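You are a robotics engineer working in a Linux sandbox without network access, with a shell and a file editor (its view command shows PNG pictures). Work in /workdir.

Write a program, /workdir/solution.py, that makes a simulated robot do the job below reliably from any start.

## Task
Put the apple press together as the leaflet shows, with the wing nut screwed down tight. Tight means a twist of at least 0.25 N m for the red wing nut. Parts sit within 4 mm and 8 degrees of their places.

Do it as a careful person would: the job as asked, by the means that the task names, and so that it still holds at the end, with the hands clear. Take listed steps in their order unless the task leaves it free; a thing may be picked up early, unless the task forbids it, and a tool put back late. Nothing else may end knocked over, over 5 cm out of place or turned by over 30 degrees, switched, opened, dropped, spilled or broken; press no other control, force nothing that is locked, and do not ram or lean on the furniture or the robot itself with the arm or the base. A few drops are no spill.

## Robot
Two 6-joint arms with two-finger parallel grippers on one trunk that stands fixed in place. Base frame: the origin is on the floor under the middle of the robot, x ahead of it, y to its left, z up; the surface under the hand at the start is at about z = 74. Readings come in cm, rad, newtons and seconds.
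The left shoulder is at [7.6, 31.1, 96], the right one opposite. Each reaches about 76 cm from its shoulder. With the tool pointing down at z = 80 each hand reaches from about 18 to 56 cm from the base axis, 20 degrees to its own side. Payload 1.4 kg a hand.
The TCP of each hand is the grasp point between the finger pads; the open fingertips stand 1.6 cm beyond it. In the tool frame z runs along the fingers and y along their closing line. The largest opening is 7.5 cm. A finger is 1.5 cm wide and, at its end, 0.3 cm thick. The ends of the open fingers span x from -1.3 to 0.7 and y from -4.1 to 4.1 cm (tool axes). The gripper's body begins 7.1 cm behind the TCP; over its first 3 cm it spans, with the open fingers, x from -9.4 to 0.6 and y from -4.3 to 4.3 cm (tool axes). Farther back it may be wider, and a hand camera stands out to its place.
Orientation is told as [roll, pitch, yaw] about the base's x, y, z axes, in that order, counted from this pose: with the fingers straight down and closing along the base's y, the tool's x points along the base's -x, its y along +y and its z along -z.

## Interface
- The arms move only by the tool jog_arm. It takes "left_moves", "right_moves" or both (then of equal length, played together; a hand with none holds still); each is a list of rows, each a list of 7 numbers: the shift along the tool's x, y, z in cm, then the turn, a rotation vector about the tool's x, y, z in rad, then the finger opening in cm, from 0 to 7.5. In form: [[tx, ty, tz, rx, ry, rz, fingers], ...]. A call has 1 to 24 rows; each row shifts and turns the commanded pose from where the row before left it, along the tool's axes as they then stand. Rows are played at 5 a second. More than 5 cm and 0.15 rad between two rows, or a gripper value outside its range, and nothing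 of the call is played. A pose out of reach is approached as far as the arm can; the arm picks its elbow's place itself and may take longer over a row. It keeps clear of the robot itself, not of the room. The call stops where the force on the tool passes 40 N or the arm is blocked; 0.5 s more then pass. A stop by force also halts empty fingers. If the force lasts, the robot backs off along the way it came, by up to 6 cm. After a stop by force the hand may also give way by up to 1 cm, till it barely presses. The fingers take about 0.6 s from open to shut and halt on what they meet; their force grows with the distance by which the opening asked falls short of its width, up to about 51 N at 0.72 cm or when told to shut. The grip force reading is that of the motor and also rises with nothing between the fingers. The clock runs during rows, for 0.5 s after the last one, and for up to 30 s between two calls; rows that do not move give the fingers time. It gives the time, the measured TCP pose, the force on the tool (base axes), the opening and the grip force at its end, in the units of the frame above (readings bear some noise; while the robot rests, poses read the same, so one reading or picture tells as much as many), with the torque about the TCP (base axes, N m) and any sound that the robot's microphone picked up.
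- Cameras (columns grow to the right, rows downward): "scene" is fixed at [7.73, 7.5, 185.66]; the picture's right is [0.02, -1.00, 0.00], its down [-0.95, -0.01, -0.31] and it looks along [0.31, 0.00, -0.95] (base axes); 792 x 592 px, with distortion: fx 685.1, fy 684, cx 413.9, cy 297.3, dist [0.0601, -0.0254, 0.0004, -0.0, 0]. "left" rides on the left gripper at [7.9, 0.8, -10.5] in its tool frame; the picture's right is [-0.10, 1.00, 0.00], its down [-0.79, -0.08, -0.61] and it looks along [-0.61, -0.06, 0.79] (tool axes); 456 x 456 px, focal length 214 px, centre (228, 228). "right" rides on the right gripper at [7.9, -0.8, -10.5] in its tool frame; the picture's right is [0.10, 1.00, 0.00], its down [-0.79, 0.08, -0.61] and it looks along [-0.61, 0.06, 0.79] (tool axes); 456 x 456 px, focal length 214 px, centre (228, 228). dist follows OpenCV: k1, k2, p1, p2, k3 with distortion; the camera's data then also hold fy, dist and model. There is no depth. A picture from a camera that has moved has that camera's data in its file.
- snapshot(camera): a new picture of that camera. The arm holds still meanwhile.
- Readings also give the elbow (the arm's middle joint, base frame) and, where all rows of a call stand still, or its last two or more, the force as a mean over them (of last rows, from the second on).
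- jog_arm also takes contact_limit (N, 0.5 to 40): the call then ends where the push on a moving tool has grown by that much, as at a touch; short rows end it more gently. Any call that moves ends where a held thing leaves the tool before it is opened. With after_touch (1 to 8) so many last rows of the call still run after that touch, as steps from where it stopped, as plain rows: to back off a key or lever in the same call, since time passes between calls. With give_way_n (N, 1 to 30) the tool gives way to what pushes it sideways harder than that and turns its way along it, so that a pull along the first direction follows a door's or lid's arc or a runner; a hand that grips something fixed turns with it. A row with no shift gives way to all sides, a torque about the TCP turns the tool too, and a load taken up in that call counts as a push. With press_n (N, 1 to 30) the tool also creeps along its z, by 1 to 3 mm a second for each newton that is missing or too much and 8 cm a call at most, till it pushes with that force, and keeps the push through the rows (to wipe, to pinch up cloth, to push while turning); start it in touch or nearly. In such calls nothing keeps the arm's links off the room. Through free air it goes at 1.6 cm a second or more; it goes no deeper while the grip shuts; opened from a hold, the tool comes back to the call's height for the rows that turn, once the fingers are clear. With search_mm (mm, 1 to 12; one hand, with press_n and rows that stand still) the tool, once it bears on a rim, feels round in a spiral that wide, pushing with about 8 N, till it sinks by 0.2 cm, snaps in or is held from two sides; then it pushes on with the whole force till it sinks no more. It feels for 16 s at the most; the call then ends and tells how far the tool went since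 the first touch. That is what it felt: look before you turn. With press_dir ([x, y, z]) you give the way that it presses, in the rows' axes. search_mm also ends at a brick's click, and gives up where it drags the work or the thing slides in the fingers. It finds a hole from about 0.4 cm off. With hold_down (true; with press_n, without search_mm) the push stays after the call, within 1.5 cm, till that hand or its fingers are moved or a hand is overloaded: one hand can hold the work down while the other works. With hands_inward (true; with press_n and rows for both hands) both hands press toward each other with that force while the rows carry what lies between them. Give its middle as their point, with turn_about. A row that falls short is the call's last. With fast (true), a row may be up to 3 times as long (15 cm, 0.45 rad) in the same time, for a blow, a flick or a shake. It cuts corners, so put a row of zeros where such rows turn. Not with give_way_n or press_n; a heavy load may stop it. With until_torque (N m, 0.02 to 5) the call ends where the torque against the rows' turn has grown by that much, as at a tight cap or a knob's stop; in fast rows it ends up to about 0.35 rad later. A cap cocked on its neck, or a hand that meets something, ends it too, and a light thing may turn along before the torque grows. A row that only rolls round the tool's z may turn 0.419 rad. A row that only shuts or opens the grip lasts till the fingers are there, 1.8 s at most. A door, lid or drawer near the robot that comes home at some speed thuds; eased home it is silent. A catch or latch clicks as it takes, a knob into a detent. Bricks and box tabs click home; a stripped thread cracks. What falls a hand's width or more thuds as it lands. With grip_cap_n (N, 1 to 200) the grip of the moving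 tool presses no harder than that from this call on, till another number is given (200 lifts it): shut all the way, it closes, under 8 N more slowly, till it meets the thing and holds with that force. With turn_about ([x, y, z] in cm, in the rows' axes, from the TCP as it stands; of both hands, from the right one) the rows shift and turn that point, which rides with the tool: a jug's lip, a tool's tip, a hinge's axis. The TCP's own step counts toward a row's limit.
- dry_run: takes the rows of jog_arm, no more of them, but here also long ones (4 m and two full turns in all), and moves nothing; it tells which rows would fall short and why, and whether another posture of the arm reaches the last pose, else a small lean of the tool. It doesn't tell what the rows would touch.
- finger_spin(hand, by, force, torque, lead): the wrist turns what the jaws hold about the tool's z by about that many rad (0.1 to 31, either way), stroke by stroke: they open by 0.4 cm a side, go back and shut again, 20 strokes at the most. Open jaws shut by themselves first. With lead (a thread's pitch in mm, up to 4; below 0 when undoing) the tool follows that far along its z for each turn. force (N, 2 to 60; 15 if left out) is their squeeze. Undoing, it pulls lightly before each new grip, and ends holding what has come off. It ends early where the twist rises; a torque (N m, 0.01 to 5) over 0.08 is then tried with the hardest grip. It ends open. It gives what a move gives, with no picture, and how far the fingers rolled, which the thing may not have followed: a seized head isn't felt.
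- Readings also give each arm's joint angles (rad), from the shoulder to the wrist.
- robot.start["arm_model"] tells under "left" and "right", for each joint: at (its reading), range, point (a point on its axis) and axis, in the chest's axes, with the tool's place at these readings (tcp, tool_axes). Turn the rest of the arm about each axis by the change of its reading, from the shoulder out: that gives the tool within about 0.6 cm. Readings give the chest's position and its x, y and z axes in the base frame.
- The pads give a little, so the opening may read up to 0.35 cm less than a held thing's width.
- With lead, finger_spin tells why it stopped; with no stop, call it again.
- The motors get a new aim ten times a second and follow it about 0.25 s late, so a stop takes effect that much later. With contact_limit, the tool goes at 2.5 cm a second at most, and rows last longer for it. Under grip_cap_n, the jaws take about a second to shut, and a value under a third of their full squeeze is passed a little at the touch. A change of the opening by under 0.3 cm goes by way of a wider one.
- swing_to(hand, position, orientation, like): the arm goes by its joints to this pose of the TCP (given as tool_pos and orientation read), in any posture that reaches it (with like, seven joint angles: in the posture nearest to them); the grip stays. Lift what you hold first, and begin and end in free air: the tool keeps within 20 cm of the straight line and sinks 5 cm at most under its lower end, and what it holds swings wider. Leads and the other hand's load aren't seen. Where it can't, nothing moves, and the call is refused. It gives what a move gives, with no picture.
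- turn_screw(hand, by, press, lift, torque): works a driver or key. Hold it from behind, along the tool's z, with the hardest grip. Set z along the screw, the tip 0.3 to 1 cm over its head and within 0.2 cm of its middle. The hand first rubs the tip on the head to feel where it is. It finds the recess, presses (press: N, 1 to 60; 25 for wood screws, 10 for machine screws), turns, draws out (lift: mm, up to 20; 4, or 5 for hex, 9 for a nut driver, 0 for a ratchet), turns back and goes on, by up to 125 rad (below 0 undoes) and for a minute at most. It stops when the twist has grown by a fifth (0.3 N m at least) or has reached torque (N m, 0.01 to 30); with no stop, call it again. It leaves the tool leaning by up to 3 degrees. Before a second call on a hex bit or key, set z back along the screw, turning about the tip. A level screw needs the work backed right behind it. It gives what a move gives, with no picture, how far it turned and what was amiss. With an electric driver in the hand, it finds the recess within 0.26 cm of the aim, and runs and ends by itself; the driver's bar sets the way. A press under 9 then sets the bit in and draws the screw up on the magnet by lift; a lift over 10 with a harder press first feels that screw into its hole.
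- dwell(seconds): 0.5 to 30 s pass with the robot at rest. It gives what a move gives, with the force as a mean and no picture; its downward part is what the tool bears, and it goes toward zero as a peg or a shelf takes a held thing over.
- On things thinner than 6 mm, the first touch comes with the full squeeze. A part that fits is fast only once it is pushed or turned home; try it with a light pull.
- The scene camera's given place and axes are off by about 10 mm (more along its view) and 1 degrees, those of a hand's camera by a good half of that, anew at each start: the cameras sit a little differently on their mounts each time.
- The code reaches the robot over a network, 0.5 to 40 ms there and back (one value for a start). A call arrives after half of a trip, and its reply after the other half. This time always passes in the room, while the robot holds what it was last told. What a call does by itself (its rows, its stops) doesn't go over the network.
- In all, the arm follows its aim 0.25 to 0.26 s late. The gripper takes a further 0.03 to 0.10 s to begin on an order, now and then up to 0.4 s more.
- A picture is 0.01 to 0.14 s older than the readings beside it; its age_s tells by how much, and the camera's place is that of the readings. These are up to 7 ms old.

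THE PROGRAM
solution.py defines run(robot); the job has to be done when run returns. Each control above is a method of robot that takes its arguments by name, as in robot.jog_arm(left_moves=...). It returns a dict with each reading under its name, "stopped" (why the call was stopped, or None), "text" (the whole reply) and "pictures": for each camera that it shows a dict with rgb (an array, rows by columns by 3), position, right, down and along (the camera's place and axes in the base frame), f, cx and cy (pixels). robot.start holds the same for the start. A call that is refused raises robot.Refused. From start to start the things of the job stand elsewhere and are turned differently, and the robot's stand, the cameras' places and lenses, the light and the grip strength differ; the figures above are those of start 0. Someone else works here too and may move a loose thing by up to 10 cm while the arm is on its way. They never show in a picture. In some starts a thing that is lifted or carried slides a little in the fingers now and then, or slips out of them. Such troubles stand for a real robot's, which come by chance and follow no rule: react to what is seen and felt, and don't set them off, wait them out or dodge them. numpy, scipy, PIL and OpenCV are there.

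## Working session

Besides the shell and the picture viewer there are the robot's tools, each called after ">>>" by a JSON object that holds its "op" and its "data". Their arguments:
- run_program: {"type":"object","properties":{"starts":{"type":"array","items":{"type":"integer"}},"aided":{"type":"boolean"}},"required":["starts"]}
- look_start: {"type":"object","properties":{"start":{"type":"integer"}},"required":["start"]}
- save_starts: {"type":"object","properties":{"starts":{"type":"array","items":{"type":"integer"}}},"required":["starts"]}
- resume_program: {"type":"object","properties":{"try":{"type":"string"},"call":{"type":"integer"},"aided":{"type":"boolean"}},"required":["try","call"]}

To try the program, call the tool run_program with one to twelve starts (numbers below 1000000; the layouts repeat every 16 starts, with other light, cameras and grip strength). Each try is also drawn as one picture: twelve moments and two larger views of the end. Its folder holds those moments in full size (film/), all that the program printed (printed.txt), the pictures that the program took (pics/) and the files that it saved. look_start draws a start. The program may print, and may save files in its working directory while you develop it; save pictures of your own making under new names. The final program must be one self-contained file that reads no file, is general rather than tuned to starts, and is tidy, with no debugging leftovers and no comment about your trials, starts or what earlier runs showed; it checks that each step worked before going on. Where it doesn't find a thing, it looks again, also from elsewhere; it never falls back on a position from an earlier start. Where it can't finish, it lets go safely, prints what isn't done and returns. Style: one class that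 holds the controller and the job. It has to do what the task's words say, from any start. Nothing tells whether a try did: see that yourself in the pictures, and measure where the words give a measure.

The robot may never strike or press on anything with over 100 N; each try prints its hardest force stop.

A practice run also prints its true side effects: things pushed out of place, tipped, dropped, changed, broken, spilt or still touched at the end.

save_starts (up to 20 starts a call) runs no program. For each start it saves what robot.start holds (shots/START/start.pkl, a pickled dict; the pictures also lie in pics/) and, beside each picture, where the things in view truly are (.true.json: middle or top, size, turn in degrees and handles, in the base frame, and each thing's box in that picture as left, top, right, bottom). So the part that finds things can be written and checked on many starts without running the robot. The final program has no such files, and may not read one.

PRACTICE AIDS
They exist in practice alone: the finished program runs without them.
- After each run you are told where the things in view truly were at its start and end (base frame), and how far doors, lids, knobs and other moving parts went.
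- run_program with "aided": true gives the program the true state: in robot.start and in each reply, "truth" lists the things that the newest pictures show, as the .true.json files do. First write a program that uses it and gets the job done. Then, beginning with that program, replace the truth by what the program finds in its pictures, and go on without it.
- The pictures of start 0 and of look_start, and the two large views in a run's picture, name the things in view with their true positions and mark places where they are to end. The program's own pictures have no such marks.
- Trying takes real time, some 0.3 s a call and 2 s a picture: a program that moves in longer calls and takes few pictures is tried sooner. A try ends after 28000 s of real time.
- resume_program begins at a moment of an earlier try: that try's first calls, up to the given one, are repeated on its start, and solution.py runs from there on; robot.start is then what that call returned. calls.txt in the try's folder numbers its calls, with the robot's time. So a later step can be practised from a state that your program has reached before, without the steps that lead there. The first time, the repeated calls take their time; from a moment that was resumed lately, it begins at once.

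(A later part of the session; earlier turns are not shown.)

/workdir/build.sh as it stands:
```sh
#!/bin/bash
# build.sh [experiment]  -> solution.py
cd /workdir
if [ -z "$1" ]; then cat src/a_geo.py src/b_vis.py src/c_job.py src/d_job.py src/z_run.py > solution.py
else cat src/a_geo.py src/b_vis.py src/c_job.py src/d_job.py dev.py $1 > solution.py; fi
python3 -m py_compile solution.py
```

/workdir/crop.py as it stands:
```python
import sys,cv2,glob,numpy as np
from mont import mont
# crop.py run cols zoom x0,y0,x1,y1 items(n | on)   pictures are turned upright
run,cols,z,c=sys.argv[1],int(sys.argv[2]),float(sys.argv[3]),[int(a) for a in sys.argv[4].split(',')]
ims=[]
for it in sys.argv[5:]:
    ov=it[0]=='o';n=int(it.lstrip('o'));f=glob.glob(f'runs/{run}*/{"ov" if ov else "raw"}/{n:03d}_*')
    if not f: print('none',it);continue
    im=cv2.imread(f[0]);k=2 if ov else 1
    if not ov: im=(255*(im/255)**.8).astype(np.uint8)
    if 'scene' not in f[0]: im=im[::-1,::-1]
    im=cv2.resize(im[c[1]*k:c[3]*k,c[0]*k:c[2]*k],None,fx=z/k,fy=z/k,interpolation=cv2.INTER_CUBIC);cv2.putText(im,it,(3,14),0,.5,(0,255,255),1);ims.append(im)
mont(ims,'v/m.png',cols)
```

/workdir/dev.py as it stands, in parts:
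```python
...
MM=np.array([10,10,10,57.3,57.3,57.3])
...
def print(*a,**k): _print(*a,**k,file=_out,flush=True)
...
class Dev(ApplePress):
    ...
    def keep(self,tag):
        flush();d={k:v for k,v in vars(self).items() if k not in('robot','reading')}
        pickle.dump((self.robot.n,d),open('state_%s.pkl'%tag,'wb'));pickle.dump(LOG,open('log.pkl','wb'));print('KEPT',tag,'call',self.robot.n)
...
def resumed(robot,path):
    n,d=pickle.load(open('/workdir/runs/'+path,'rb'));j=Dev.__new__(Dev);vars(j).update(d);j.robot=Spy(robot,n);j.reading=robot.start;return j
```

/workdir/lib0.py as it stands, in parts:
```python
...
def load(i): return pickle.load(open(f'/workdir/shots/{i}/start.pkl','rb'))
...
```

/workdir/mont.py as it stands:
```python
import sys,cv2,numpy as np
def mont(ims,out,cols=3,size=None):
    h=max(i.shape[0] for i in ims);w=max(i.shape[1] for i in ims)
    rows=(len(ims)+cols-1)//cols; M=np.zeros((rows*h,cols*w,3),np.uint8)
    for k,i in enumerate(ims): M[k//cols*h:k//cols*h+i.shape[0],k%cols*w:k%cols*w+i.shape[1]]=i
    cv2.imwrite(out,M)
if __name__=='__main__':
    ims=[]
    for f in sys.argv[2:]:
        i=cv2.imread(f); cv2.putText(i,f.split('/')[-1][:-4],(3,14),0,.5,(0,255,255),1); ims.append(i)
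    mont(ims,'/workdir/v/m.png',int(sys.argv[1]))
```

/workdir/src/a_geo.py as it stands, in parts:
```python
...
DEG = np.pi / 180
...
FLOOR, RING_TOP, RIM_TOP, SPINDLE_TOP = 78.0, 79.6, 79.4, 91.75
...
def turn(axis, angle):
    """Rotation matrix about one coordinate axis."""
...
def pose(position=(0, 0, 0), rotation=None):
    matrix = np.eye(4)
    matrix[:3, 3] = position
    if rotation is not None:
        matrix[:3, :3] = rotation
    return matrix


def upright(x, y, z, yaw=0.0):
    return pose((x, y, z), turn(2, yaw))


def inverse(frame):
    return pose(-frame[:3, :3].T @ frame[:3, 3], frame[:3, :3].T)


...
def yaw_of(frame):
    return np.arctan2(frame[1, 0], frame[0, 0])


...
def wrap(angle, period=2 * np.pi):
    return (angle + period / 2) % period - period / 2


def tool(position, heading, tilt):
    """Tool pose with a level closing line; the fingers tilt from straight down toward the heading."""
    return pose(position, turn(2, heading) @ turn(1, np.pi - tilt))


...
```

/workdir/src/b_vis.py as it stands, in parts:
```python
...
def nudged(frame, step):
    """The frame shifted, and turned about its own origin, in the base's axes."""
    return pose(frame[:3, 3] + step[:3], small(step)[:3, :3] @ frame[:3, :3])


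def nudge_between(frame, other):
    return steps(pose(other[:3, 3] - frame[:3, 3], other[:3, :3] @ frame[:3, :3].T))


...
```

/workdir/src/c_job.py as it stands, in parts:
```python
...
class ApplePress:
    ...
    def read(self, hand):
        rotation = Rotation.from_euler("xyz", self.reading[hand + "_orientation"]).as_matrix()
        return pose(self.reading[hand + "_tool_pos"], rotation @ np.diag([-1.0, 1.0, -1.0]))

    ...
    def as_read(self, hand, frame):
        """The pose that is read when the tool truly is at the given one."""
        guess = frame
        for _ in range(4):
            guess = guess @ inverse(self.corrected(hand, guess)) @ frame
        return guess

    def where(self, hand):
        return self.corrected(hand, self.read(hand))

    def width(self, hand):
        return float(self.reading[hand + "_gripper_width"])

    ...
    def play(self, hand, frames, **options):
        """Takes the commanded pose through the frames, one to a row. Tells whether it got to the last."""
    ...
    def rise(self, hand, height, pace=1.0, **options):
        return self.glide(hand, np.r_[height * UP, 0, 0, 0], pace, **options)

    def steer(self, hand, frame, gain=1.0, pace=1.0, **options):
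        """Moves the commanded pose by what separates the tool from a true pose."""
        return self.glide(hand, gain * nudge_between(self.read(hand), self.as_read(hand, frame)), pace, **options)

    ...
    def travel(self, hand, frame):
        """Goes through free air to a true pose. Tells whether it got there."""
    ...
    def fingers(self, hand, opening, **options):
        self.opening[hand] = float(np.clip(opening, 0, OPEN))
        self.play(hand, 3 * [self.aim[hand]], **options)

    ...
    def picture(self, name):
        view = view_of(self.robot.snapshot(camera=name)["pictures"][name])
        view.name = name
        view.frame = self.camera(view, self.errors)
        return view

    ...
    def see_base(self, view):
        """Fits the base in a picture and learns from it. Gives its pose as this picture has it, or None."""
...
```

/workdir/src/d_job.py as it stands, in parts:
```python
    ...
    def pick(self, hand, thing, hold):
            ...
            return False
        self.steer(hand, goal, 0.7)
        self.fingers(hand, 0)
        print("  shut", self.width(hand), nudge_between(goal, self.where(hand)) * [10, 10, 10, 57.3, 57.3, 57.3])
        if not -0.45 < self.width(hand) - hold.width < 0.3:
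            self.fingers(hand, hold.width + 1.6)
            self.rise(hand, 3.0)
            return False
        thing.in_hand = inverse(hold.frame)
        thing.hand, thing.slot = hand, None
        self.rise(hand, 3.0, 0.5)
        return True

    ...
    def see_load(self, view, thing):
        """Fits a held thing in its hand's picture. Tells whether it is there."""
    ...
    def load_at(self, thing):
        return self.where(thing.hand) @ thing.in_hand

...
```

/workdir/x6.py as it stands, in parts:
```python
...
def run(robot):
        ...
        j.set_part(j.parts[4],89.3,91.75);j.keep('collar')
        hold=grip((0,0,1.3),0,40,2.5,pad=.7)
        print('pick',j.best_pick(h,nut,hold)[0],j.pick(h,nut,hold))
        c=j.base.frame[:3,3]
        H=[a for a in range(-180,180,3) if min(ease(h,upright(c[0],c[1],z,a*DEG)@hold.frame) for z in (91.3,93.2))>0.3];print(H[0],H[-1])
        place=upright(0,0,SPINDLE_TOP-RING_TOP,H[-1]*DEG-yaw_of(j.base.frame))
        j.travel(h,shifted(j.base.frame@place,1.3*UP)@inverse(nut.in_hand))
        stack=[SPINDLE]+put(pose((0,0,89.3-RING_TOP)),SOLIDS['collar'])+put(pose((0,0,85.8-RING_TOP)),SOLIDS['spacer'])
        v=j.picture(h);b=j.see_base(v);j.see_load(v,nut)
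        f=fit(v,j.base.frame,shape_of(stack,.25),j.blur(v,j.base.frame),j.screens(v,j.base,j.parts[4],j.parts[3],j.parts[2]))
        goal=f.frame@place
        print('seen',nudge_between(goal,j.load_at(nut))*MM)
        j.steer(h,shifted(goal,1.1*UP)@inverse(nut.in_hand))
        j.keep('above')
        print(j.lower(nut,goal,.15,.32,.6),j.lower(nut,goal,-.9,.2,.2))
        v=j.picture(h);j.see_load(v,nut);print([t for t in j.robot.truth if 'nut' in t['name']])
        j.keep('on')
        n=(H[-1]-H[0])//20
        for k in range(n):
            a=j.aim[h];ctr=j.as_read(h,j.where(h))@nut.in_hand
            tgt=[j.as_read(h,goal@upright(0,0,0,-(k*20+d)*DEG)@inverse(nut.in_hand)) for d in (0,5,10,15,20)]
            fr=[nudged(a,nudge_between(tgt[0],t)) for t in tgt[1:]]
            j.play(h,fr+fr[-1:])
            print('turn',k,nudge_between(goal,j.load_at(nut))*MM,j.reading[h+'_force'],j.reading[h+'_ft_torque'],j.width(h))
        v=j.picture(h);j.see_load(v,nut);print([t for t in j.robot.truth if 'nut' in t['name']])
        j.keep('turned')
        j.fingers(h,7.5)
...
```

```bash
cd /workdir; cut -c1-260 runs/013*/dbg.txt
```

```text
PART collar right 20 30 2.9852557653851246 0.4833333333333343
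  travel 413 right [ 30.7  -11.82  79.58] True 2.9s t=713 off [-0.29 -0.33 -0.05 -0.11  0.37  0.05]
   fit 414 right fit_thing:collar share 0.82/82 [-0.26  0.24  0.   -0.03  0.01  0.01] sd [0.5 0.1 0.5 0.3 0.3 1.2]
  shut 3.36 [ 2.33  2.09  0.9   0.32 -0.47 -0.22]
  travel 420 right [48.8  -4.68 95.03] True 4.8s t=725 off [-0.2  -0.32 -0.05  0.14 -0.37 -0.54]
   fit 421 right see_base share 0.85/112 [ 0.05 -0.11 -0.   -0.03 -0.05 -0.02] sd [0.1 0.1 0.3 0.1 0.2 0.2]
   fit 421 right see_load:collar share 0.60/59 [-0.08  0.06  0.   -1.03  1.95  0.03] sd [0.9 0.6 0.7 0.7 0.7 0.9]
  seen [-3.12 -1.53 37.05 -0.86  1.62 -0.51]
   lower 28.8 [-1.3  -0.29 29.03 -0.44  0.55  0.23] [3.9, 3.6, 0.4]
   lower 26.0 [-0.14 -0.64 27.23  0.06  0.17  0.11] [2.7, 2.4, 1.1]
   lower 23.7 [ 0.59  0.03 22.79  0.17 -0.03  0.11] [4.1, 4.4, 1.1]
   lower 20.2 [ 1.24  0.15 20.44  0.3  -0.29  0.11] [6.0, 4.1, 0.3]
   lower 16.7 [ 1.1   0.51 16.83  0.3  -0.29  0.11] [4.6, 3.3, 1.1]
   lower 15.5 [ 1.09  0.69 15.33  0.3  -0.29  0.11] [5.4, 3.6, 0.7]
   lower 11.3 [ 1.12  0.58 11.53  0.35 -0.26  0.13] [5.9, 2.8, 0.0]
   lower 7.3 [ 1.26  0.45  7.43  0.35 -0.26  0.13] [5.0, 3.5, 0.2]
   lower 4.8 [ 0.95  0.97  6.13  0.4  -0.23  0.27] [4.0, 2.0, 0.3]
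   fit 434 right see_base share 0.78/107 [-0.01 -0.06 -0.02 -0.09 -0.    0.01] sd [0.1 0.1 0.2 0.1 0.1 0.2]
   fit 434 right fit_thing:collar share 0.55/48 [-0.15 -0.06  0.13  0.06 -0.14 -0.06] sd [0.8 0.5 0.8 0.5 0.5 0.6]
  travel 436 right [ 24. -47. 104.] True 5.6s t=747 off [-0.32 -0.19 -0.13 -0.09 -0.21  0.01]
KEPT collar call 436
  travel 438 right [ 43.99 -44.51  79.44] True 2.6s t=752 off [-0.26 -0.26 -0.03  0.2  -0.03  0.1 ]
   fit 439 right fit_thing:nut share 0.60/83 [-0.5   0.29 -0.1  -0.09  0.1   0.58] sd [0.5 0.7 0.4 0.3 0.3 0.3]
  shut 2.43 [-1.79 -1.85 -0.27 -0.62  0.34 -0.29]
pick 3.2705701378939147 True
-39 102
  travel 446 right [49.23 -4.95 94.89] True 13.7s t=770 off [-0.16 -0.46 -0.12 -0.6  -0.18 -0.31]
   fit 447 right see_base share 0.66/55 [ 0.03  0.27 -0.    0.09 -0.24 -0.01] sd [0.1 0.2 0.2 0.2 0.1 0.2]
   fit 447 right see_load:nut share 0.57/63 [-0.17  0.18  0.05 -0.07 -0.05 -1.17] sd [0.3 0.8 0.2 0.4 0.7 0.4]
   fit 447 right run share 0.46/188 [ 0.03 -0.12  0.07  0.06 -0.02 -0.1 ] sd [0.3 0.6 0.3 0.2 0.2 0.3]
seen [-3.18 -2.18 10.72 -0.78 -0.08 -1.38]
KEPT above call 448
   lower 7.1 [-2.13 -0.71  4.99 -0.16  0.59  0.07] [5.5, 1.4, 0.3]
   lower 3.9 [-0.04  0.27  5.37 -0.04  0.13  0.07] [-1.4, -0.6, -0.2]
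   lower 1.5 [-1.25  0.53  0.24 -0.04  0.12  0.07] [7.2, 1.2, 2.3]
   lower -1.8 [-1.1   0.27 -0.11  0.05  0.24  0.13] [6.4, 1.6, 3.2]
   lower -3.8 [-1.6   1.45 -0.58  0.58  0.29  0.15] [5.3, 0.0, 5.0]
   lower -5.8 [-1.73  1.65 -0.93  0.83  0.45  0.09] [4.9, 0.2, 5.2]
   lower -7.8 [-2.08  1.86 -1.29  0.91  0.16  0.18] [4.7, -1.0, 7.7]
True False
   fit 456 right see_load:nut share 0.58/65 [-0.05  0.04 -0.02 -0.06  0.13 -0.14] sd [0.3 0.8 0.2 0.4 0.6 0.4]
[{'name': 'red wing nut', 'centre': [49.4, -3.8, 93.2], 'size': [6.0, 2.5, 3.0], 'yaw': 105.0, 'tilt': 1, 'foot_top_z': [91.7, 94.8]}]
KEPT on call 456
turn 0 [ -1.27   3.79  -3.43   0.93   0.19 -19.15] [2.8, 0.1, 3.6] [-0.03, -0.25, 0.07] 2.43
turn 1 [ -0.26   3.23  -3.83   0.81   0.08 -39.04] [2.7, 0.9, 5.5] [-0.24, 0.11, 0.05] 2.43
turn 2 [  0.36   3.84  -3.82   0.46   0.02 -59.38] [0.0, -1.4, 3.5] [0.11, -0.03, 0.07] 2.43
turn 3 [  1.13   3.25  -3.55   0.63  -0.23 -79.67] [-1.8, -3.3, 0.6] [0.09, 0.22, 0.11] 2.43
turn 4 [  1.53   2.68  -4.01   0.52  -0.39 -99.83] [-3.3, -3.9, -0.1] [0.28, -0.21, 0.05] 2.43
turn 5 [   2.24    1.69   -3.67    0.45   -0.56 -119.09] [-1.3, -4.9, 0.8] [-0.09, 0.28, 0.06] 2.43
turn 6 [   2.45    0.95   -3.46   -0.14   -0.77 -139.76] [-4.3, -6.6, -2.4] [0.07, -0.11, 0.1] 2.43
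   fit 464 right see_load:nut share 0.45/60 [ 0.07 -0.17 -0.02  0.26  0.32 -0.59] sd [0.9 0.6 0.3 0.6 0.6 0.5]
[{'name': 'red wing nut', 'centre': [49.5, -3.5, 93.0], 'size': [6.0, 2.5, 3.0], 'yaw': -35.0, 'tilt': 0, 'foot_top_z': [91.5, 94.5]}]
KEPT turned call 464
[{'name': 'red wing nut', 'centre': [49.5, -3.5, 93.0], 'size': [6.0, 2.5, 3.0], 'yaw': -35.0, 'tilt': 0, 'foot_top_z': [91.5, 94.5]}]
KEPT end call 466
```

```bash
cd /workdir; python3 crop.py 013 4 2 110,130,340,400 o447 456 464 466
```

```text
(no output)
```

View /workdir/v/m.png

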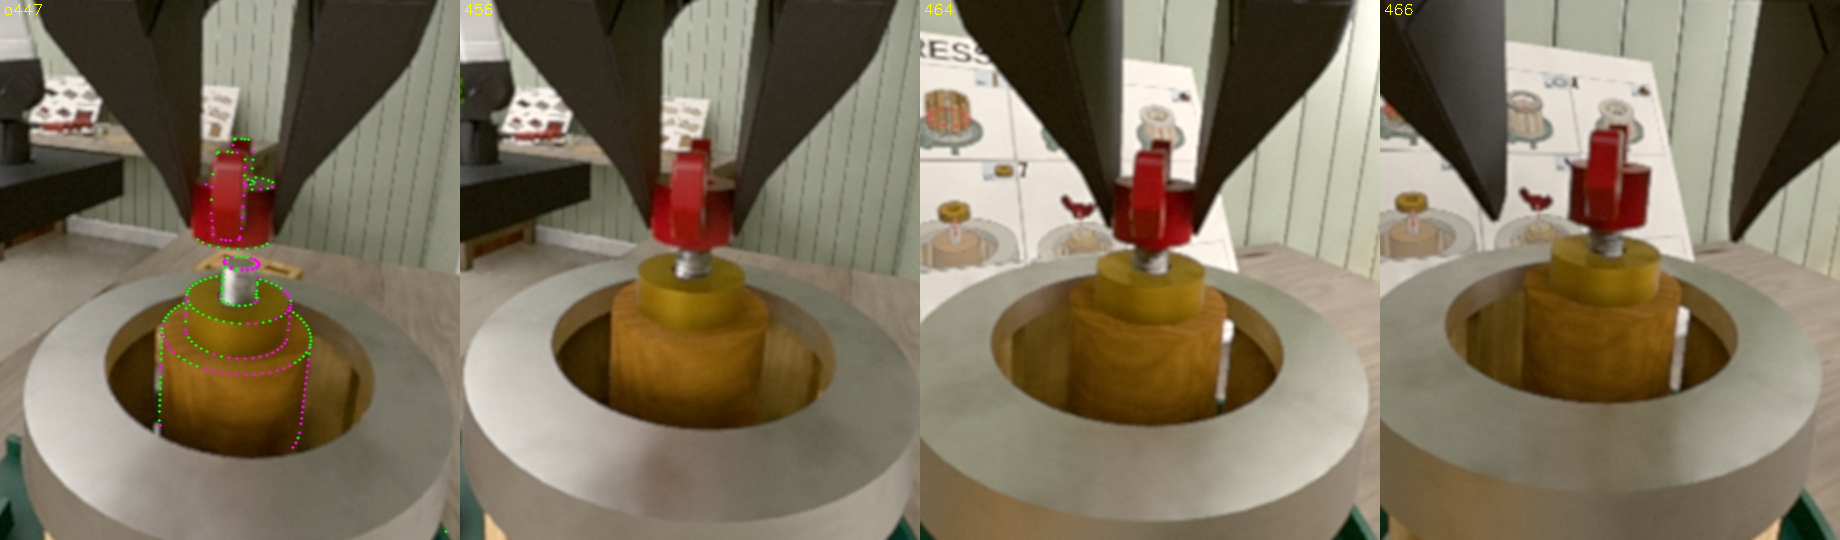

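```bash
cd /workdir; python3 crop.py 013 3 6 180,215,280,330 o447 447 466
```

```text
(no output)
```

View /workdir/v/m.png

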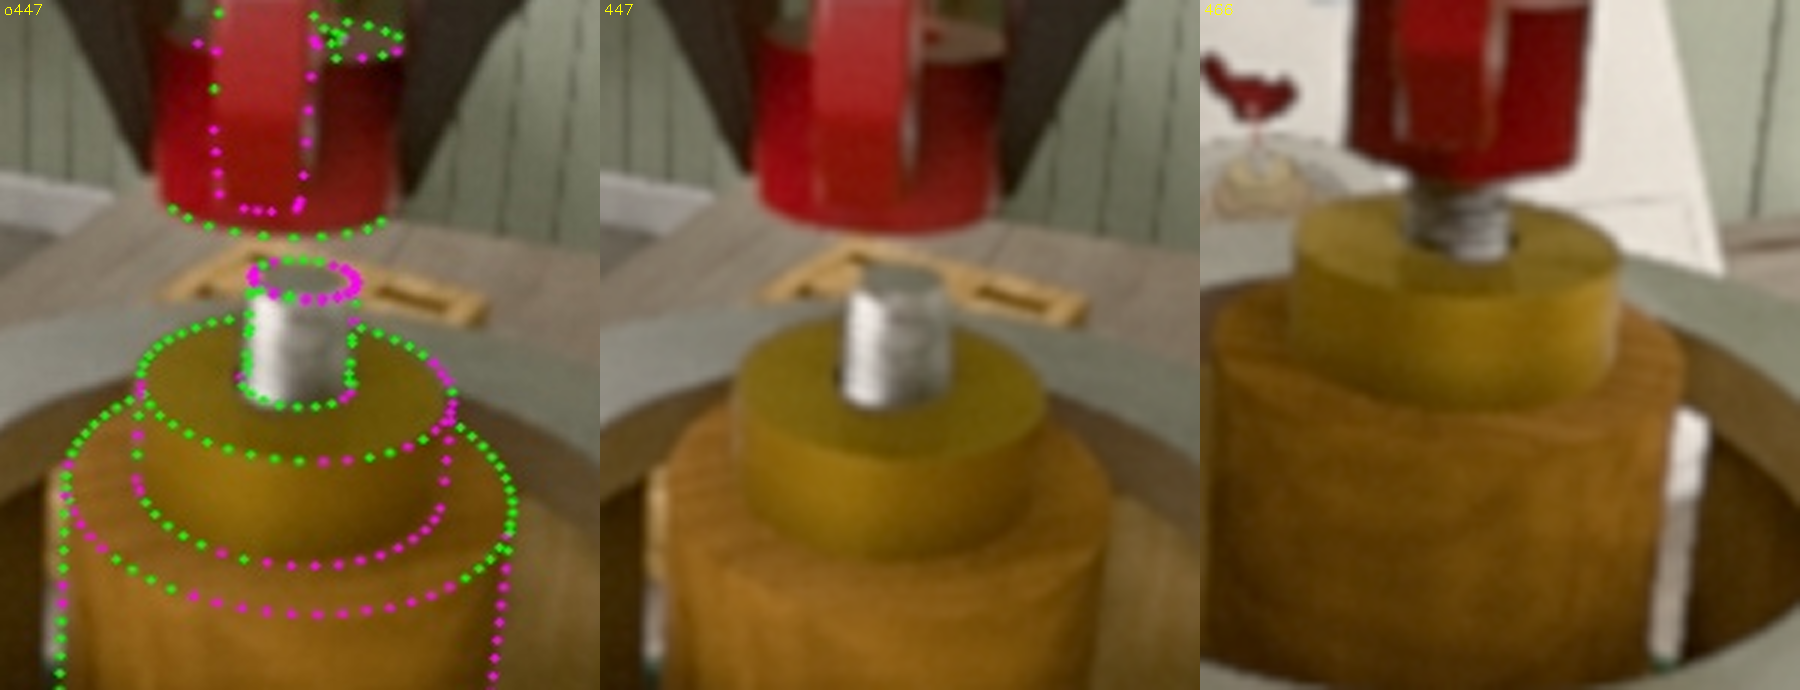

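```bash
cd /workdir
cat > x7.py <<'E'
def tr(j): return [(t['centre'],t['yaw'],t['tilt'],t['foot_top_z']) for t in j.robot.truth if 'nut' in t['name']]
def run(robot):
    j=resumed(robot,'013_start0/state_on.pkl');nut=j.parts[5];h='right'
    try:
        c=j.base.frame[:3,3];goal=upright(c[0],c[1],SPINDLE_TOP,102*DEG);a0=0
        for st in (20,40,70):
            a=j.aim[h]
            tgt=[j.as_read(h,goal@upright(0,0,0,-(a0+d)*DEG)@inverse(nut.in_hand)) for d in range(0,st+1,5)];a0+=st
            fr=[nudged(a,nudge_between(tgt[0],t)) for t in tgt[1:]]
            j.play(h,fr+fr[-1:])
            print('turn',a0,nudge_between(goal,j.load_at(nut))*MM,j.reading[h+'_force'],j.reading[h+'_ft_torque'],j.width(h))
            j.rise(h,1.4,.3)
            print(' pull',nudge_between(goal,j.load_at(nut))*MM,j.reading[h+'_force'],j.reading[h+'_ft_torque'],j.width(h))
            v=j.picture(h);print(tr(j))
            j.rise(h,-1.4,.3)
        j.rise(h,.5,.3)
        j.fingers(h,7.5);nut.frame=j.load_at(nut);nut.hand=None;nut.frame=upright(c[0],c[1],91.5,yaw_of(nut.frame))
        j.rise(h,4);j.fingers(h,0)
        yaw=yaw_of(nut.frame)
        def at(ang,z): return tool((c[0]+2.35*np.cos(ang),c[1]+2.35*np.sin(ang),z),30*DEG,35*DEG)@pose((-.7,0,-1.6))
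        ang=yaw+np.pi/2;z=91.5+1.35
        print(j.travel(h,at(ang,z+3.5)));j.steer(h,at(ang,z),pace=.6);j.steer(h,at(ang,z),.7)
        j.keep('crank')
        for k in range(36):
            a=j.aim[h];t0=j.as_read(h,at(ang,z))
            fr=[nudged(a,nudge_between(t0,j.as_read(h,at(ang-d*DEG,z-.175*d/360)))) for d in range(15,91,15)]
            ang-=np.pi/2;z=max(z-.175/4,91.7)
            ok=j.play(h,fr)
            e=nudge_between(at(ang,z),j.where(h));loc=turn(2,ang).T@e[:3]
            print('crank',k,ok,loc*10,e[3:]*57.3,j.reading[h+'_force'],j.reading[h+'_ft_torque'])
            if k%4==3: v=j.picture(h);print(round(wrap(ang)*57.3),tr(j))
            if loc[1]>1.2: break
        v=j.picture(h);print(tr(j))
    finally: j.keep('end')
E
./build.sh x7.py
```

```text
(no output)
```

>>> {"op": "resume_program", "data": {"try": "013_start0", "call": 456, "aided": true}}

```text
start 0: the program ran to its end; ended at 873 s after 65 calls; force stops 0; side effects: ap nut on the floor; picture: runs/014_start0/film.png
truly, at the start (base frame, cm): beech stave middle [44.8, 30.9, 80.0], turned -101.0 degrees; beech stave middle [44.0, 26.7, 80.0], turned -101.0 degrees; beech stave middle [43.3, 22.6, 80.0], turned -101.0 degrees; beech stave middle [42.5, 18.5, 80.0], turned -101.0 degrees; beech stave middle [41.7, 14.3, 80.0], turned -101.0 degrees; beech stave middle [38.9, 32.0, 80.0], turned -101.0 degrees; beech stave middle [38.1, 27.8, 80.0], turned -101.0 degrees; beech stave middle [37.4, 23.7, 80.0], turned -101.0 degrees; beech stave middle [36.6, 19.6, 80.0], turned -101.0 degrees; beech stave middle [35.8, 15.4, 80.0], turned -101.0 degrees; steel hoop middle [57.1, 15.8, 74.9], turned 90.0 degrees; round pressing plate middle [42.3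, -25.1, 76.1], turned -16.0 degrees; spacer block middle [36.5, -35.9, 75.7], turned -136.0 degrees; spacer block middle [56.1, -20.1, 75.7], turned -73.0 degrees; brass thrust collar middle [31.6, -11.3, 74.6], turned -32.0 degrees; red wing nut middle [45.5, -43.9, 75.5], turned -56.0 degrees
truly, at the end (base frame, cm): beech stave middle [49.5, 2.3, 83.0], turned -90.0 degrees; beech stave middle [44.0, -5.3, 83.0], turned -162.0 degrees; beech stave middle [55.0, -1.7, 83.0], turned -161.0 degrees; beech stave middle [53.0, -8.2, 83.0], turned -54.0 degrees; beech stave middle [46.1, 1.2, 83.0], turned -54.0 degrees; beech stave middle [44.0, -1.7, 83.0], turned 162.0 degrees; beech stave middle [55.1, -5.3, 83.0], turned -18.0 degrees; beech stave middle [52.9, 1.2, 83.0], turned -125.0 degrees; beech stave middle [46.1, -8.2, 83.0], turned -126.0 degrees; steel hoop middle [49.7, -3.4, 87.3], turned 94.0 degrees; round pressing plate middle [49.5, -3.5, 80.1], turned -2.0 degrees; spacer block middle [49.5, -3.6, 87.5], turned -136.0 degrees; spacer block middle [49.5, -3.6, 84.0], turned -31.0 degrees; brass thrust collar middle [49.5, -3.6, 89.9], turned -6.0 degrees; green press base middle [48.2, -3.5, 82.9], turned -90.0 degrees; press leaflet middle [76.3, -5.3, 87.3], turned -92.0 degrees
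```

```bash
cd /workdir; cut -c1-260 runs/014*/dbg.txt
```

```text
turn 20 [ 19.71  -7.39  -4.21  -0.09  -2.19 -23.45] [6.8, 1.7, 1.2] [0.0, 0.05, 0.04] 0.0
 pull [ 21.23  -6.74  10.39   0.29  -2.63 -23.59] [-1.4, -0.9, -2.1] [0.01, -0.06, 0.02] 0.0
[([73.6, -39.0, 1.2], 8.0, 90, [0.0, 2.5])]
turn 60 [ 19.99  -8.21  -3.96   0.18  -2.57 -63.33] [3.5, 2.5, 0.2] [0.0, 0.04, 0.03] 0.0
 pull [ 21.42  -6.77   9.76   0.71  -2.91 -63.33] [-0.2, 0.1, -1.2] [0.02, -0.07, 0.02] 0.0
[([73.6, -39.0, 1.2], 8.0, 90, [0.0, 2.5])]
turn 130 [  21.13   -6.48   -1.02    1.91   -1.87 -133.55] [-3.2, -4.5, -1.1] [0.0, 0.02, 0.02] 0.0
 pull [  21.42   -5.9    13.16    1.95   -1.74 -133.48] [-3.2, -4.3, -1.6] [0.04, 0.0, 0.02] 0.0
[([73.6, -39.0, 1.2], 8.0, 90, [0.0, 2.5])]
  travel 473 right [50.03 -2.69 98.06] True 2.5s t=807 off [ 1.47 -1.02  0.09 -0.77 -1.74 -3.91]
True
KEPT crank call 475
crank 0 True [-1.91 -1.04  0.01] [0.04 0.02 0.21] [5.2, 3.0, 1.5] [0.01, 0.04, -0.01]
crank 1 True [-0.37 -3.4  -0.96] [ 0.02 -0.04  0.73] [4.3, 2.7, 0.3] [-0.03, 0.07, 0.02]
crank 2 True [ 0.37 -3.5   1.13] [ 0.45 -0.42  0.63] [-5.3, -3.9, -1.0] [0.04, 0.0, 0.04]
crank 3 True [ 1.8  -0.35  2.74] [ 0.47 -0.56 -0.01] [-4.2, -2.3, -1.2] [0.02, -0.02, -0.06]
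58 [([73.6, -39.0, 1.2], 8.0, 90, [0.0, 2.5])]
crank 4 True [-1.58 -0.85  0.46] [0.04 0.02 0.21] [4.6, 2.1, 1.7] [0.0, 0.02, -0.02]
crank 5 True [-0.96 -3.54 -1.21] [0.1 0.  0.8] [3.9, 1.5, 0.3] [-0.02, 0.05, 0.03]
crank 6 True [ 0.8  -4.25  1.46] [ 0.51 -0.52  0.63] [-3.2, -4.3, -0.6] [0.03, -0.06, 0.06]
crank 7 True [ 2.78 -0.47  2.67] [ 0.5  -0.61 -0.01] [-5.8, -2.5, -1.5] [0.03, -0.04, -0.02]
58 [([73.6, -39.0, 1.2], 8.0, 90, [0.0, 2.5])]
crank 8 True [-1.55 -1.18 -0.06] [0.07 0.17 0.28] [4.6, 2.9, 0.7] [-0.02, 0.04, -0.02]
crank 9 True [-0.66 -3.28 -0.44] [0.05 0.11 0.91] [4.4, 1.6, 0.5] [-0.01, 0.06, 0.04]
crank 10 True [ 0.29 -3.52  1.91] [ 0.51 -0.52  0.63] [-3.3, -2.4, -1.5] [0.04, -0.03, 0.03]
crank 11 True [ 2.57 -1.12  2.14] [ 0.48 -0.55  0.05] [-5.3, -3.1, -1.5] [0.07, -0.03, -0.02]
58 [([73.6, -39.0, 1.2], 8.0, 90, [0.0, 2.5])]
crank 12 True [-1.75 -0.86 -0.12] [0.09 0.12 0.28] [4.1, 2.5, 1.8] [-0.02, 0.05, -0.07]
crank 13 True [-0.74 -2.55 -0.69] [0.05 0.11 0.91] [3.9, 1.0, 0.5] [-0.02, 0.03, 0.05]
crank 14 True [ 1.35 -4.12  1.06] [ 0.55 -0.56  0.86] [-3.7, -2.9, -1.3] [-0.01, -0.08, 0.0]
crank 15 True [ 2.64 -0.84  3.09] [ 0.56 -0.5   0.12] [-4.5, -3.3, -1.8] [0.02, -0.02, -0.03]
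58 [([73.6, -39.0, 1.2], 8.0, 90, [0.0, 2.5])]
crank 16 True [-1.63 -0.92 -0.27] [0.1  0.12 0.34] [4.6, 3.1, 1.1] [-0.02, 0.03, -0.02]
crank 17 True [-0.73 -3.5  -1.82] [0.13 0.16 0.98] [5.0, 2.6, 0.8] [0.01, 0.05, 0.07]
crank 18 True [ 0.92 -4.36  1.2 ] [ 0.39 -0.72  0.98] [-4.2, -4.0, -1.5] [0.04, -0.04, 0.01]
crank 19 True [ 2.67 -0.56  2.53] [ 0.41 -0.66  0.41] [-4.7, -3.4, -0.3] [0.02, -0.06, -0.03]
58 [([73.6, -39.0, 1.2], 8.0, 90, [0.0, 2.5])]
crank 20 True [-2.28 -0.63 -0.11] [0.1  0.12 0.45] [5.4, 3.2, 0.2] [-0.03, 0.04, -0.08]
crank 21 True [-0.82 -3.66 -1.09] [-0.05 -0.02  0.7 ] [4.2, 2.1, 1.0] [-0.02, 0.05, 0.05]
crank 22 True [ 1.09 -4.59  1.08] [ 0.42 -0.51  0.97] [-3.8, -2.9, -1.2] [0.03, -0.04, 0.03]
crank 23 True [ 3.22 -1.13  1.81] [ 0.4  -0.46  0.36] [-4.4, -3.0, -1.7] [0.01, -0.07, -0.02]
58 [([73.6, -39.0, 1.2], 8.0, 90, [0.0, 2.5])]
crank 24 True [-1.75  0.   -1.08] [0.07 0.04 0.19] [4.3, 2.9, 0.3] [0.0, 0.06, -0.02]
crank 25 True [-1.2  -3.21 -1.05] [ 0.01 -0.04  0.62] [4.9, 1.5, 0.9] [-0.06, 0.08, 0.05]
crank 26 True [ 1.37 -4.51  1.57] [ 0.35 -0.88  0.8 ] [-3.6, -2.4, -1.2] [0.02, -0.03, 0.03]
crank 27 True [ 2.83 -0.9   1.76] [ 0.29 -0.86  0.16] [-4.7, -3.1, -1.6] [-0.03, -0.06, 0.0]
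58 [([73.6, -39.0, 1.2], 8.0, 90, [0.0, 2.5])]
crank 28 True [-2.17 -0.49 -1.51] [0.03 0.02 0.16] [5.2, 2.8, 0.7] [-0.02, 0.05, -0.01]
crank 29 True [-1.15 -4.01 -3.73] [ 0.07 -0.15  0.67] [5.2, 1.8, 1.3] [-0.04, 0.05, 0.06]
crank 30 True [ 1.18 -4.72 -1.02] [ 0.35 -0.87  0.86] [-1.8, -1.5, -0.1] [0.06, 0.05, 0.01]
crank 31 True [ 3.11 -0.83 -0.04] [ 0.29 -0.86  0.16] [1.3, 1.4, 0.7] [-0.02, 0.02, -0.06]
58 [([73.6, -39.0, 1.2], 8.0, 90, [0.0, 2.5])]
crank 32 True [-2.09 -0.47 -3.41] [0.03 0.02 0.16] [5.2, 4.3, 0.3] [-0.03, 0.0, -0.07]
crank 33 True [-1.31 -3.9  -5.41] [ 0.01 -0.05  0.62] [4.7, 2.0, 0.6] [-0.04, -0.02, 0.03]
crank 34 True [ 1.41 -4.67 -3.42] [ 0.35 -0.88  0.8 ] [-4.6, -3.9, -0.9] [0.04, -0.01, 0.03]
crank 35 True [ 2.87 -0.47 -2.63] [ 0.29 -0.86  0.16] [-4.0, -2.4, -1.4] [0.03, -0.01, -0.05]
58 [([73.6, -39.0, 1.2], 8.0, 90, [0.0, 2.5])]
[([73.6, -39.0, 1.2], 8.0, 90, [0.0, 2.5])]
KEPT end call 521
```

```bash
cd /workdir; ls runs/014*/ runs/014*/film; sed -n '409,416p;434,460p' runs/014*/calls.txt | cut -c1-200; echo; sed -n '409,416p;434,460p' runs/013*/calls.txt | cut -c1-200
```

```text
runs/014_start0/:
calls.txt
dbg.txt
film
film.png
log.pkl
pics
printed.txt
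raw
solution.py
state_crank.pkl
state_end.pkl

runs/014_start0/film:
00_704s.png
01_704s.png
02_745s.png
03_745s.png
04_786s.png
05_786s.png
06_827s.png
07_827s.png
08_872s.png
09_872s.png
10_873s.png
11_873s.png
409 698.7 s snapshot
410 704.4 s jog_arm
411 706.5 s jog_arm
412 707.8 s jog_arm
413 712.8 s jog_arm
414 712.8 s snapshot
415 713.9 s jog_arm
416 715.8 s jog_arm
434 738.9 s snapshot
435 744.6 s jog_arm
436 746.7 s jog_arm
437 748.3 s jog_arm
438 752.2 s jog_arm
439 752.3 s snapshot
440 753.3 s jog_arm
441 755.3 s jog_arm
442 756.2 s jog_arm
443 757.6 s jog_arm
444 759.7 s jog_arm
445 765.5 s jog_arm
446 769.9 s jog_arm
447 769.9 s snapshot
448 771.3 s jog_arm
449 772.7 s jog_arm
450 773.8 s jog_arm
451 774.8 s jog_arm
452 775.7 s jog_arm
453 776.6 s jog_arm
454 777.6 s jog_arm
455 778.5 s jog_arm
456 778.5 s snapshot
457 780.1 s jog_arm
458 781.8 s jog_arm
459 781.9 s snapshot
460 783.6 s jog_arm

409 698.7 s snapshot
410 704.4 s jog_arm
411 706.5 s jog_arm
412 707.8 s jog_arm
413 712.8 s jog_arm
414 712.8 s snapshot
415 713.9 s jog_arm
416 715.8 s jog_arm
434 738.9 s snapshot
435 744.6 s jog_arm
436 746.7 s jog_arm
437 748.3 s jog_arm
438 752.2 s jog_arm
439 752.3 s snapshot
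440 753.3 s jog_arm
441 755.3 s jog_arm
442 756.2 s jog_arm
443 757.6 s jog_arm
444 759.7 s jog_arm
445 765.4 s jog_arm
446 769.7 s jog_arm
447 769.8 s snapshot
448 771.1 s jog_arm
449 772.3 s jog_arm
450 773.4 s jog_arm
451 774.4 s jog_arm
452 775.3 s jog_arm
453 776.3 s jog_arm
454 777.2 s jog_arm
455 778.1 s jog_arm
456 778.2 s snapshot
457 779.9 s jog_arm
458 781.4 s jog_arm
459 782.9 s jog_arm
460 784.5 s jog_arm
```

View /workdir/runs/014_start0/film.png

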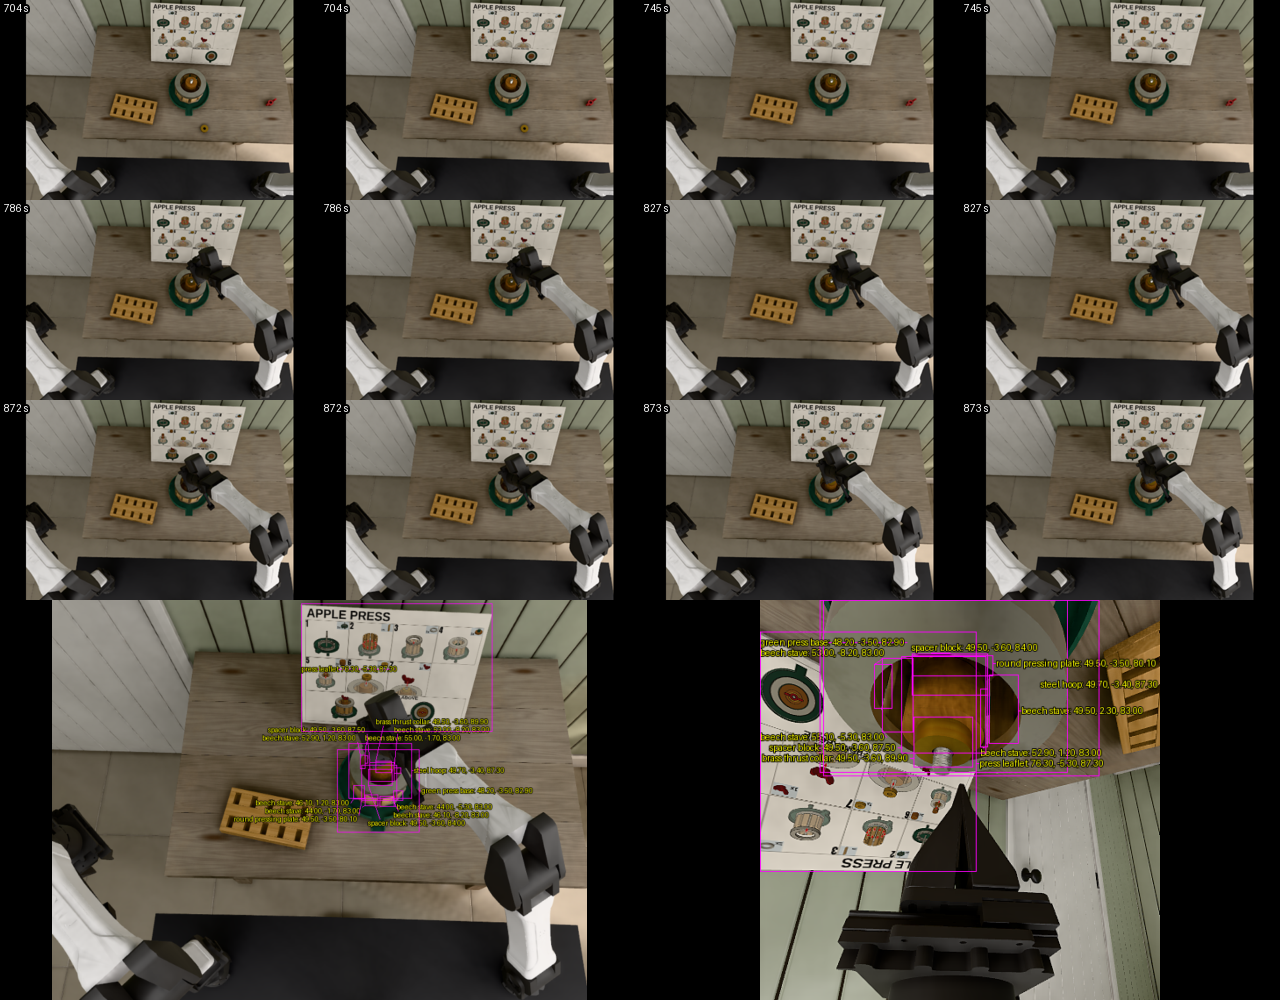

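```bash
cd /workdir; grep -h "see_load" runs/00[89]*/dbg.txt runs/010*/dbg.txt | cut -c1-130; python3 - <<'E'
import json,glob
d=json.load(open('shots/0/pics/000_scene.true.json'))
print(d.keys())
for t in d['things'][10:]: print({k:v for k,v in t.items() if k!='box'})
E
cat runs/014*/printed.txt | head; cat runs/011*/dbg.txt | head -5 | cut -c1-200; sed -n '405,436p' runs/011*/calls.txt | tr '\n' ';' | sed 's/jog_arm/j/g;s/snapshot/s/g'; echo; sed -n '405,436p' runs/010*/calls.txt | tr '\n' ';'| sed 's/jog_arm/j/g;s/snapshot/s/g'
```

```text
   fit 49 left see_load:stave share 0.91/69 [0.08 0.02 0.12 0.21 0.19 0.09] sd [0.8 0.4 0.7 0.3 0.5 0.3]
   fit 53 left see_load:stave share 0.87/68 [ 0.02  0.01 -0.03 -0.11  0.12 -0.  ] sd [0.8 0.4 0.6 0.3 0.5 0.3]
   fit 63 left see_load:stave share 0.93/46 [ 0.01  0.01 -0.03  0.11  0.13 -0.08] sd [1.5 0.8 0.6 0.4 0.7 0.5]
   fit 76 left see_load:stave share 0.80/44 [ 0.13 -0.05  0.01 -0.46 -0.3  -0.29] sd [1.1 0.2 0.9 0.2 0.6 0.5]
   fit 80 left see_load:stave share 0.85/40 [-0.01 -0.   -0.03 -0.16  0.9   0.2 ] sd [1.9 0.2 0.8 0.2 0.9 0.4]
   fit 90 left see_load:stave share 0.90/19 [-0.03  0.01 -0.01  0.11  0.5   0.01] sd [2.1 0.3 0.8 0.5 0.8 0.7]
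   fit 104 left see_load:stave share 0.71/41 [-0.07  0.01  0.08  0.85 -0.03 -0.11] sd [0.9 1.6 0.7 0.6 0.4 0.5]
   fit 108 left see_load:stave share 0.92/36 [ 0.07 -0.05 -0.02 -0.06  0.04 -0.03] sd [1.  1.8 0.8 0.7 0.4 0.7]
   fit 118 left see_load:stave share 0.95/30 [ 0.01  0.03 -0.03  0.39  0.18 -0.01] sd [1.  1.8 0.8 0.7 0.4 0.7]
   fit 50 left see_load:stave share 0.87/67 [ 0.08 -0.    0.15 -0.06 -0.07  0.28] sd [0.9 0.5 0.8 0.3 0.6 0.4]
   fit 74 left see_load:stave share 0.83/44 [ 0.01 -0.04  0.02  0.12 -0.04  0.3 ] sd [1.1 0.2 0.9 0.2 0.6 0.5]
   fit 99 left see_load:stave share 0.80/41 [-0.06 -0.    0.1   0.94  0.65 -0.12] sd [0.8 1.6 0.8 0.7 0.4 0.6]
   fit 125 left see_load:stave share 0.91/41 [-0.02 -0.08  0.21  0.41  0.29 -0.05] sd [0.3 1.8 0.7 0.8 0.2 0.6]
   fit 150 left see_load:stave share 0.89/41 [-0.01 -0.05  0.17 -0.19 -0.27  0.04] sd [0.9 0.3 0.2 0.3 0.8 0.8]
   fit 172 left see_load:stave share 0.81/66 [ 0.01 -0.1   0.06 -0.36  0.36 -1.42] sd [0.2 0.7 0.5 1.1 0.3 0.3]
   fit 196 left see_load:stave share 0.87/45 [ 0.12 -0.14  0.03 -0.32  0.39 -0.69] sd [0.6 0.6 0.5 0.4 0.4 0.4]
   fit 223 right see_load:stave share 0.79/65 [ 0.08  0.07  0.48  0.33 -0.14  0.29] sd [0.6 0.5 0.2 0.7 0.8 0.3]
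   fit 251 left see_load:stave share 0.72/67 [ 0.17 -0.06 -0.09 -0.51 -0.6  -0.11] sd [0.7 0.1 0.4 0.2 1.1 0.4]
   fit 276 left see_load:stave share 0.92/40 [-0.06 -0.02  0.05  0.22  0.53  0.08] sd [1.4 1.4 0.7 0.6 0.6 0.6]
   fit 303 left see_load:hoop share 0.55/190 [ 0.06 -0.07  0.64 -3.12 -0.03  0.12] sd [0.2 0.2 0.1 0.1 0.1 0.8]
   fit 329 right see_load:plate share 0.65/176 [-0.1   0.02  0.12 -0.55  0.81  0.02] sd [0.2 0.1 0.1 0.2 0.2 0.9]
   fit 362 right see_load:spacer share 0.65/94 [-0.14 -0.07 -0.15  0.83 -1.28  0.  ] sd [0.3 0.3 0.2 0.3 0.3 0.9]
   fit 392 right see_load:spacer share 0.69/92 [-0.18  0.05 -0.   -0.52  1.28  0.02] sd [0.3 0.1 0.2 0.3 0.2 0.9]
   fit 421 right see_load:collar share 0.58/59 [-0.12  0.03  0.   -1.    1.76  0.02] sd [0.9 0.6 0.7 0.7 0.7 0.9]
dict_keys(['time_s', 'things'])
{'name': 'steel hoop', 'centre': [57.1, 15.8, 74.9], 'size': [14.4, 14.4, 1.9], 'yaw': 90.0, 'tilt': 0, 'foot_top_z': [74.0, 75.9]}
{'name': 'round pressing plate', 'centre': [42.3, -25.1, 76.1], 'size': [9.0, 8.8, 4.3], 'yaw': -16.0, 'tilt': 0, 'foot_top_z': [74.0, 78.3]}
{'name': 'spacer block', 'centre': [36.5, -35.9, 75.7], 'size': [5.2, 5.2, 3.5], 'yaw': -136.0, 'tilt': 0, 'foot_top_z': [74.0, 77.5]}
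{'name': 'spacer block', 'centre': [56.1, -20.1, 75.7], 'size': [5.2, 5.2, 3.5], 'yaw': -73.0, 'tilt': 0, 'foot_top_z': [74.0, 77.5]}
{'name': 'brass thrust collar', 'centre': [31.6, -11.3, 74.6], 'size': [3.6, 3.4, 1.2], 'yaw': -32.0, 'tilt': 0, 'foot_top_z': [74.0, 75.2]}
{'name': 'red wing nut', 'centre': [45.5, -43.9, 75.5], 'size': [6.0, 2.5, 3.0], 'yaw': -56.0, 'tilt': 0, 'foot_top_z': [74.0, 77.0]}
-58.150140418392276
   call 437 jog_arm None ["right hand out of reach, approached as far as the arm can: row 6 (row 6: the arm would meet the robot's body; short by 2.7 cm and 0.035 rad)"]
  travel 437 right [ 44.22 -44.89  78.5 ] False 1.9s t=745 off [-28.21   6.48  17.15   4.82   4.32  13.83]
  travel 439 right [ 44.22 -44.89  78.5 ] True 4.9s t=750 off [-0.07 -0.02  0.06 -0.07 -0.09  0.32]
   fit 440 right fit_thing:nut share 0.39/117 [-0.47  0.35  0.13 -0.03  0.08  0.12] sd [0.4 0.5 0.9 0.3 0.3 0.3]
405 693.3 s j;406 694.7 s j;407 696.0 s j;408 698.5 s j;409 698.6 s s;410 704.3 s j;411 706.5 s j;412 708.0 s j;413 713.0 s j;414 713.0 s s;415 714.1 s j;416 716.1 s j;417 717.0 s j;418 718.3 s j;419 720.5 s j;420 723.0 s j;421 723.0 s s;422 724.3 s j;423 725.4 s j;424 726.6 s j;425 727.7 s j;426 728.9 s j;427 730.0 s j;428 731.1 s j;429 732.3 s j;430 733.4 s j;431 734.8 s j;432 736.5 s j;433 736.6 s s;434 741.2 s j;435 742.1 s j;436 743.4 s j;
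405 693.4 s j;406 694.8 s j;407 696.1 s j;408 698.6 s j;409 698.7 s s;410 704.4 s j;411 706.5 s j;412 708.1 s j;413 713.1 s j;414 713.1 s s;415 714.2 s j;416 716.2 s j;417 717.1 s j;418 718.4 s j;419 720.6 s j;420 725.0 s j;421 725.1 s s;422 726.3 s j;423 727.4 s j;424 728.6 s j;425 729.7 s j;426 730.9 s j;427 732.0 s j;428 733.2 s j;429 734.3 s j;430 735.5 s j;431 736.8 s j;432 738.5 s j;433 738.6 s s;434 744.4 s j;435 746.5 s j;
```

```bash
cd /workdir
python3 - <<'E'
s=open('src/d_job.py').read()
s=s.replace('''        thing.in_hand = inverse(hold.frame)
''','''        thing.in_hand = inverse(hold.frame)
        thing.in_hand[[0, 2], 3] = (inverse(self.where(hand)) @ thing.frame)[[0, 2], 3]
''')
open('src/d_job.py','w').write(s)
a=open('x6.py').read();b=open('x7.py').read()
a=a[:a.index("        j.keep('on')")]
a=a.replace("v=j.picture(h);b=j.see_base(v);j.see_load(v,nut)","v=j.picture(h);b=j.see_base(v);keep=nut.in_hand;j.see_load(v,nut);nut.in_hand=keep")
a=a.replace("v=j.picture(h);j.see_load(v,nut);print(","v=j.picture(h);print(")
b=b[b.index("        c=j.base.frame[:3,3];goal"):].replace("goal=upright(c[0],c[1],SPINDLE_TOP,102*DEG);","")
open('x7.py','w').write("def tr(j): return [(t['centre'],t['yaw'],t['tilt'],t['foot_top_z']) for t in j.robot.truth if 'nut' in t['name']]\n"+a+"        j.keep('on')\n        assert j.width(h)>2\n"+b)
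E
./build.sh x7.py
```

```text
(no output)
```

>>> {"op": "resume_program", "data": {"try": "010_start0", "call": 411, "aided": true}}

```text
start 0: the program ran to its end; ended at 874 s after 110 calls; force stops 0; side effects: ap nut is still touched; picture: runs/015_start0/film.png
truly, at the start (base frame, cm): beech stave middle [44.8, 30.9, 80.0], turned -101.0 degrees; beech stave middle [44.0, 26.7, 80.0], turned -101.0 degrees; beech stave middle [43.3, 22.6, 80.0], turned -101.0 degrees; beech stave middle [42.5, 18.5, 80.0], turned -101.0 degrees; beech stave middle [41.7, 14.3, 80.0], turned -101.0 degrees; beech stave middle [38.9, 32.0, 80.0], turned -101.0 degrees; beech stave middle [38.1, 27.8, 80.0], turned -101.0 degrees; beech stave middle [37.4, 23.7, 80.0], turned -101.0 degrees; beech stave middle [36.6, 19.6, 80.0], turned -101.0 degrees; beech stave middle [35.8, 15.4, 80.0], turned -101.0 degrees; steel hoop middle [57.1, 15.8, 74.9], turned 90.0 degrees; round pressing plate middle [42.3, -25.1, 76.1], turned -16.0 degrees; spacer block middle [36.5, -35.9, 75.7], turned -136.0 degrees; spacer block middle [56.1, -20.1, 75.7], turned -73.0 degrees; brass thrust collar middle [31.6, -11.3, 74.6], turned -32.0 degrees; red wing nut middle [45.5, -43.9, 75.5], turned -56.0 degrees
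truly, at the end (base frame, cm): beech stave middle [49.5, 2.3, 83.0], turned -90.0 degrees; beech stave middle [44.0, -5.3, 83.0], turned -162.0 degrees; beech stave middle [55.0, -1.8, 83.0], turned -161.0 degrees; beech stave middle [49.5, -9.3, 83.0], turned -90.0 degrees; beech stave middle [52.9, -8.2, 83.0], turned -54.0 degrees; beech stave middle [46.1, 1.2, 83.0], turned -54.0 degrees; beech stave middle [44.0, -1.7, 83.0], turned 162.0 degrees; beech stave middle [55.0, -5.3, 83.0], turned -18.0 degrees; beech stave middle [52.9, 1.2, 83.0], turned -125.0 degrees; beech stave middle [46.2, -8.2, 83.0], turned -126.0 degrees; steel hoop middle [49.6, -3.4, 87.3], turned 94.0 degrees; round pressing plate middle [49.5, -3.5, 80.1], turned -2.0 degrees; spacer block middle [49.5, -3.6, 87.5], turned -136.0 degrees; spacer block middle [49.5, -3.6, 84.0], turned -31.0 degrees; brass thrust collar middle [49.5, -3.6, 89.9], turned -6.0 degrees; red wing nut middle [49.5, -3.5, 92.6], turned -154.0 degrees
```

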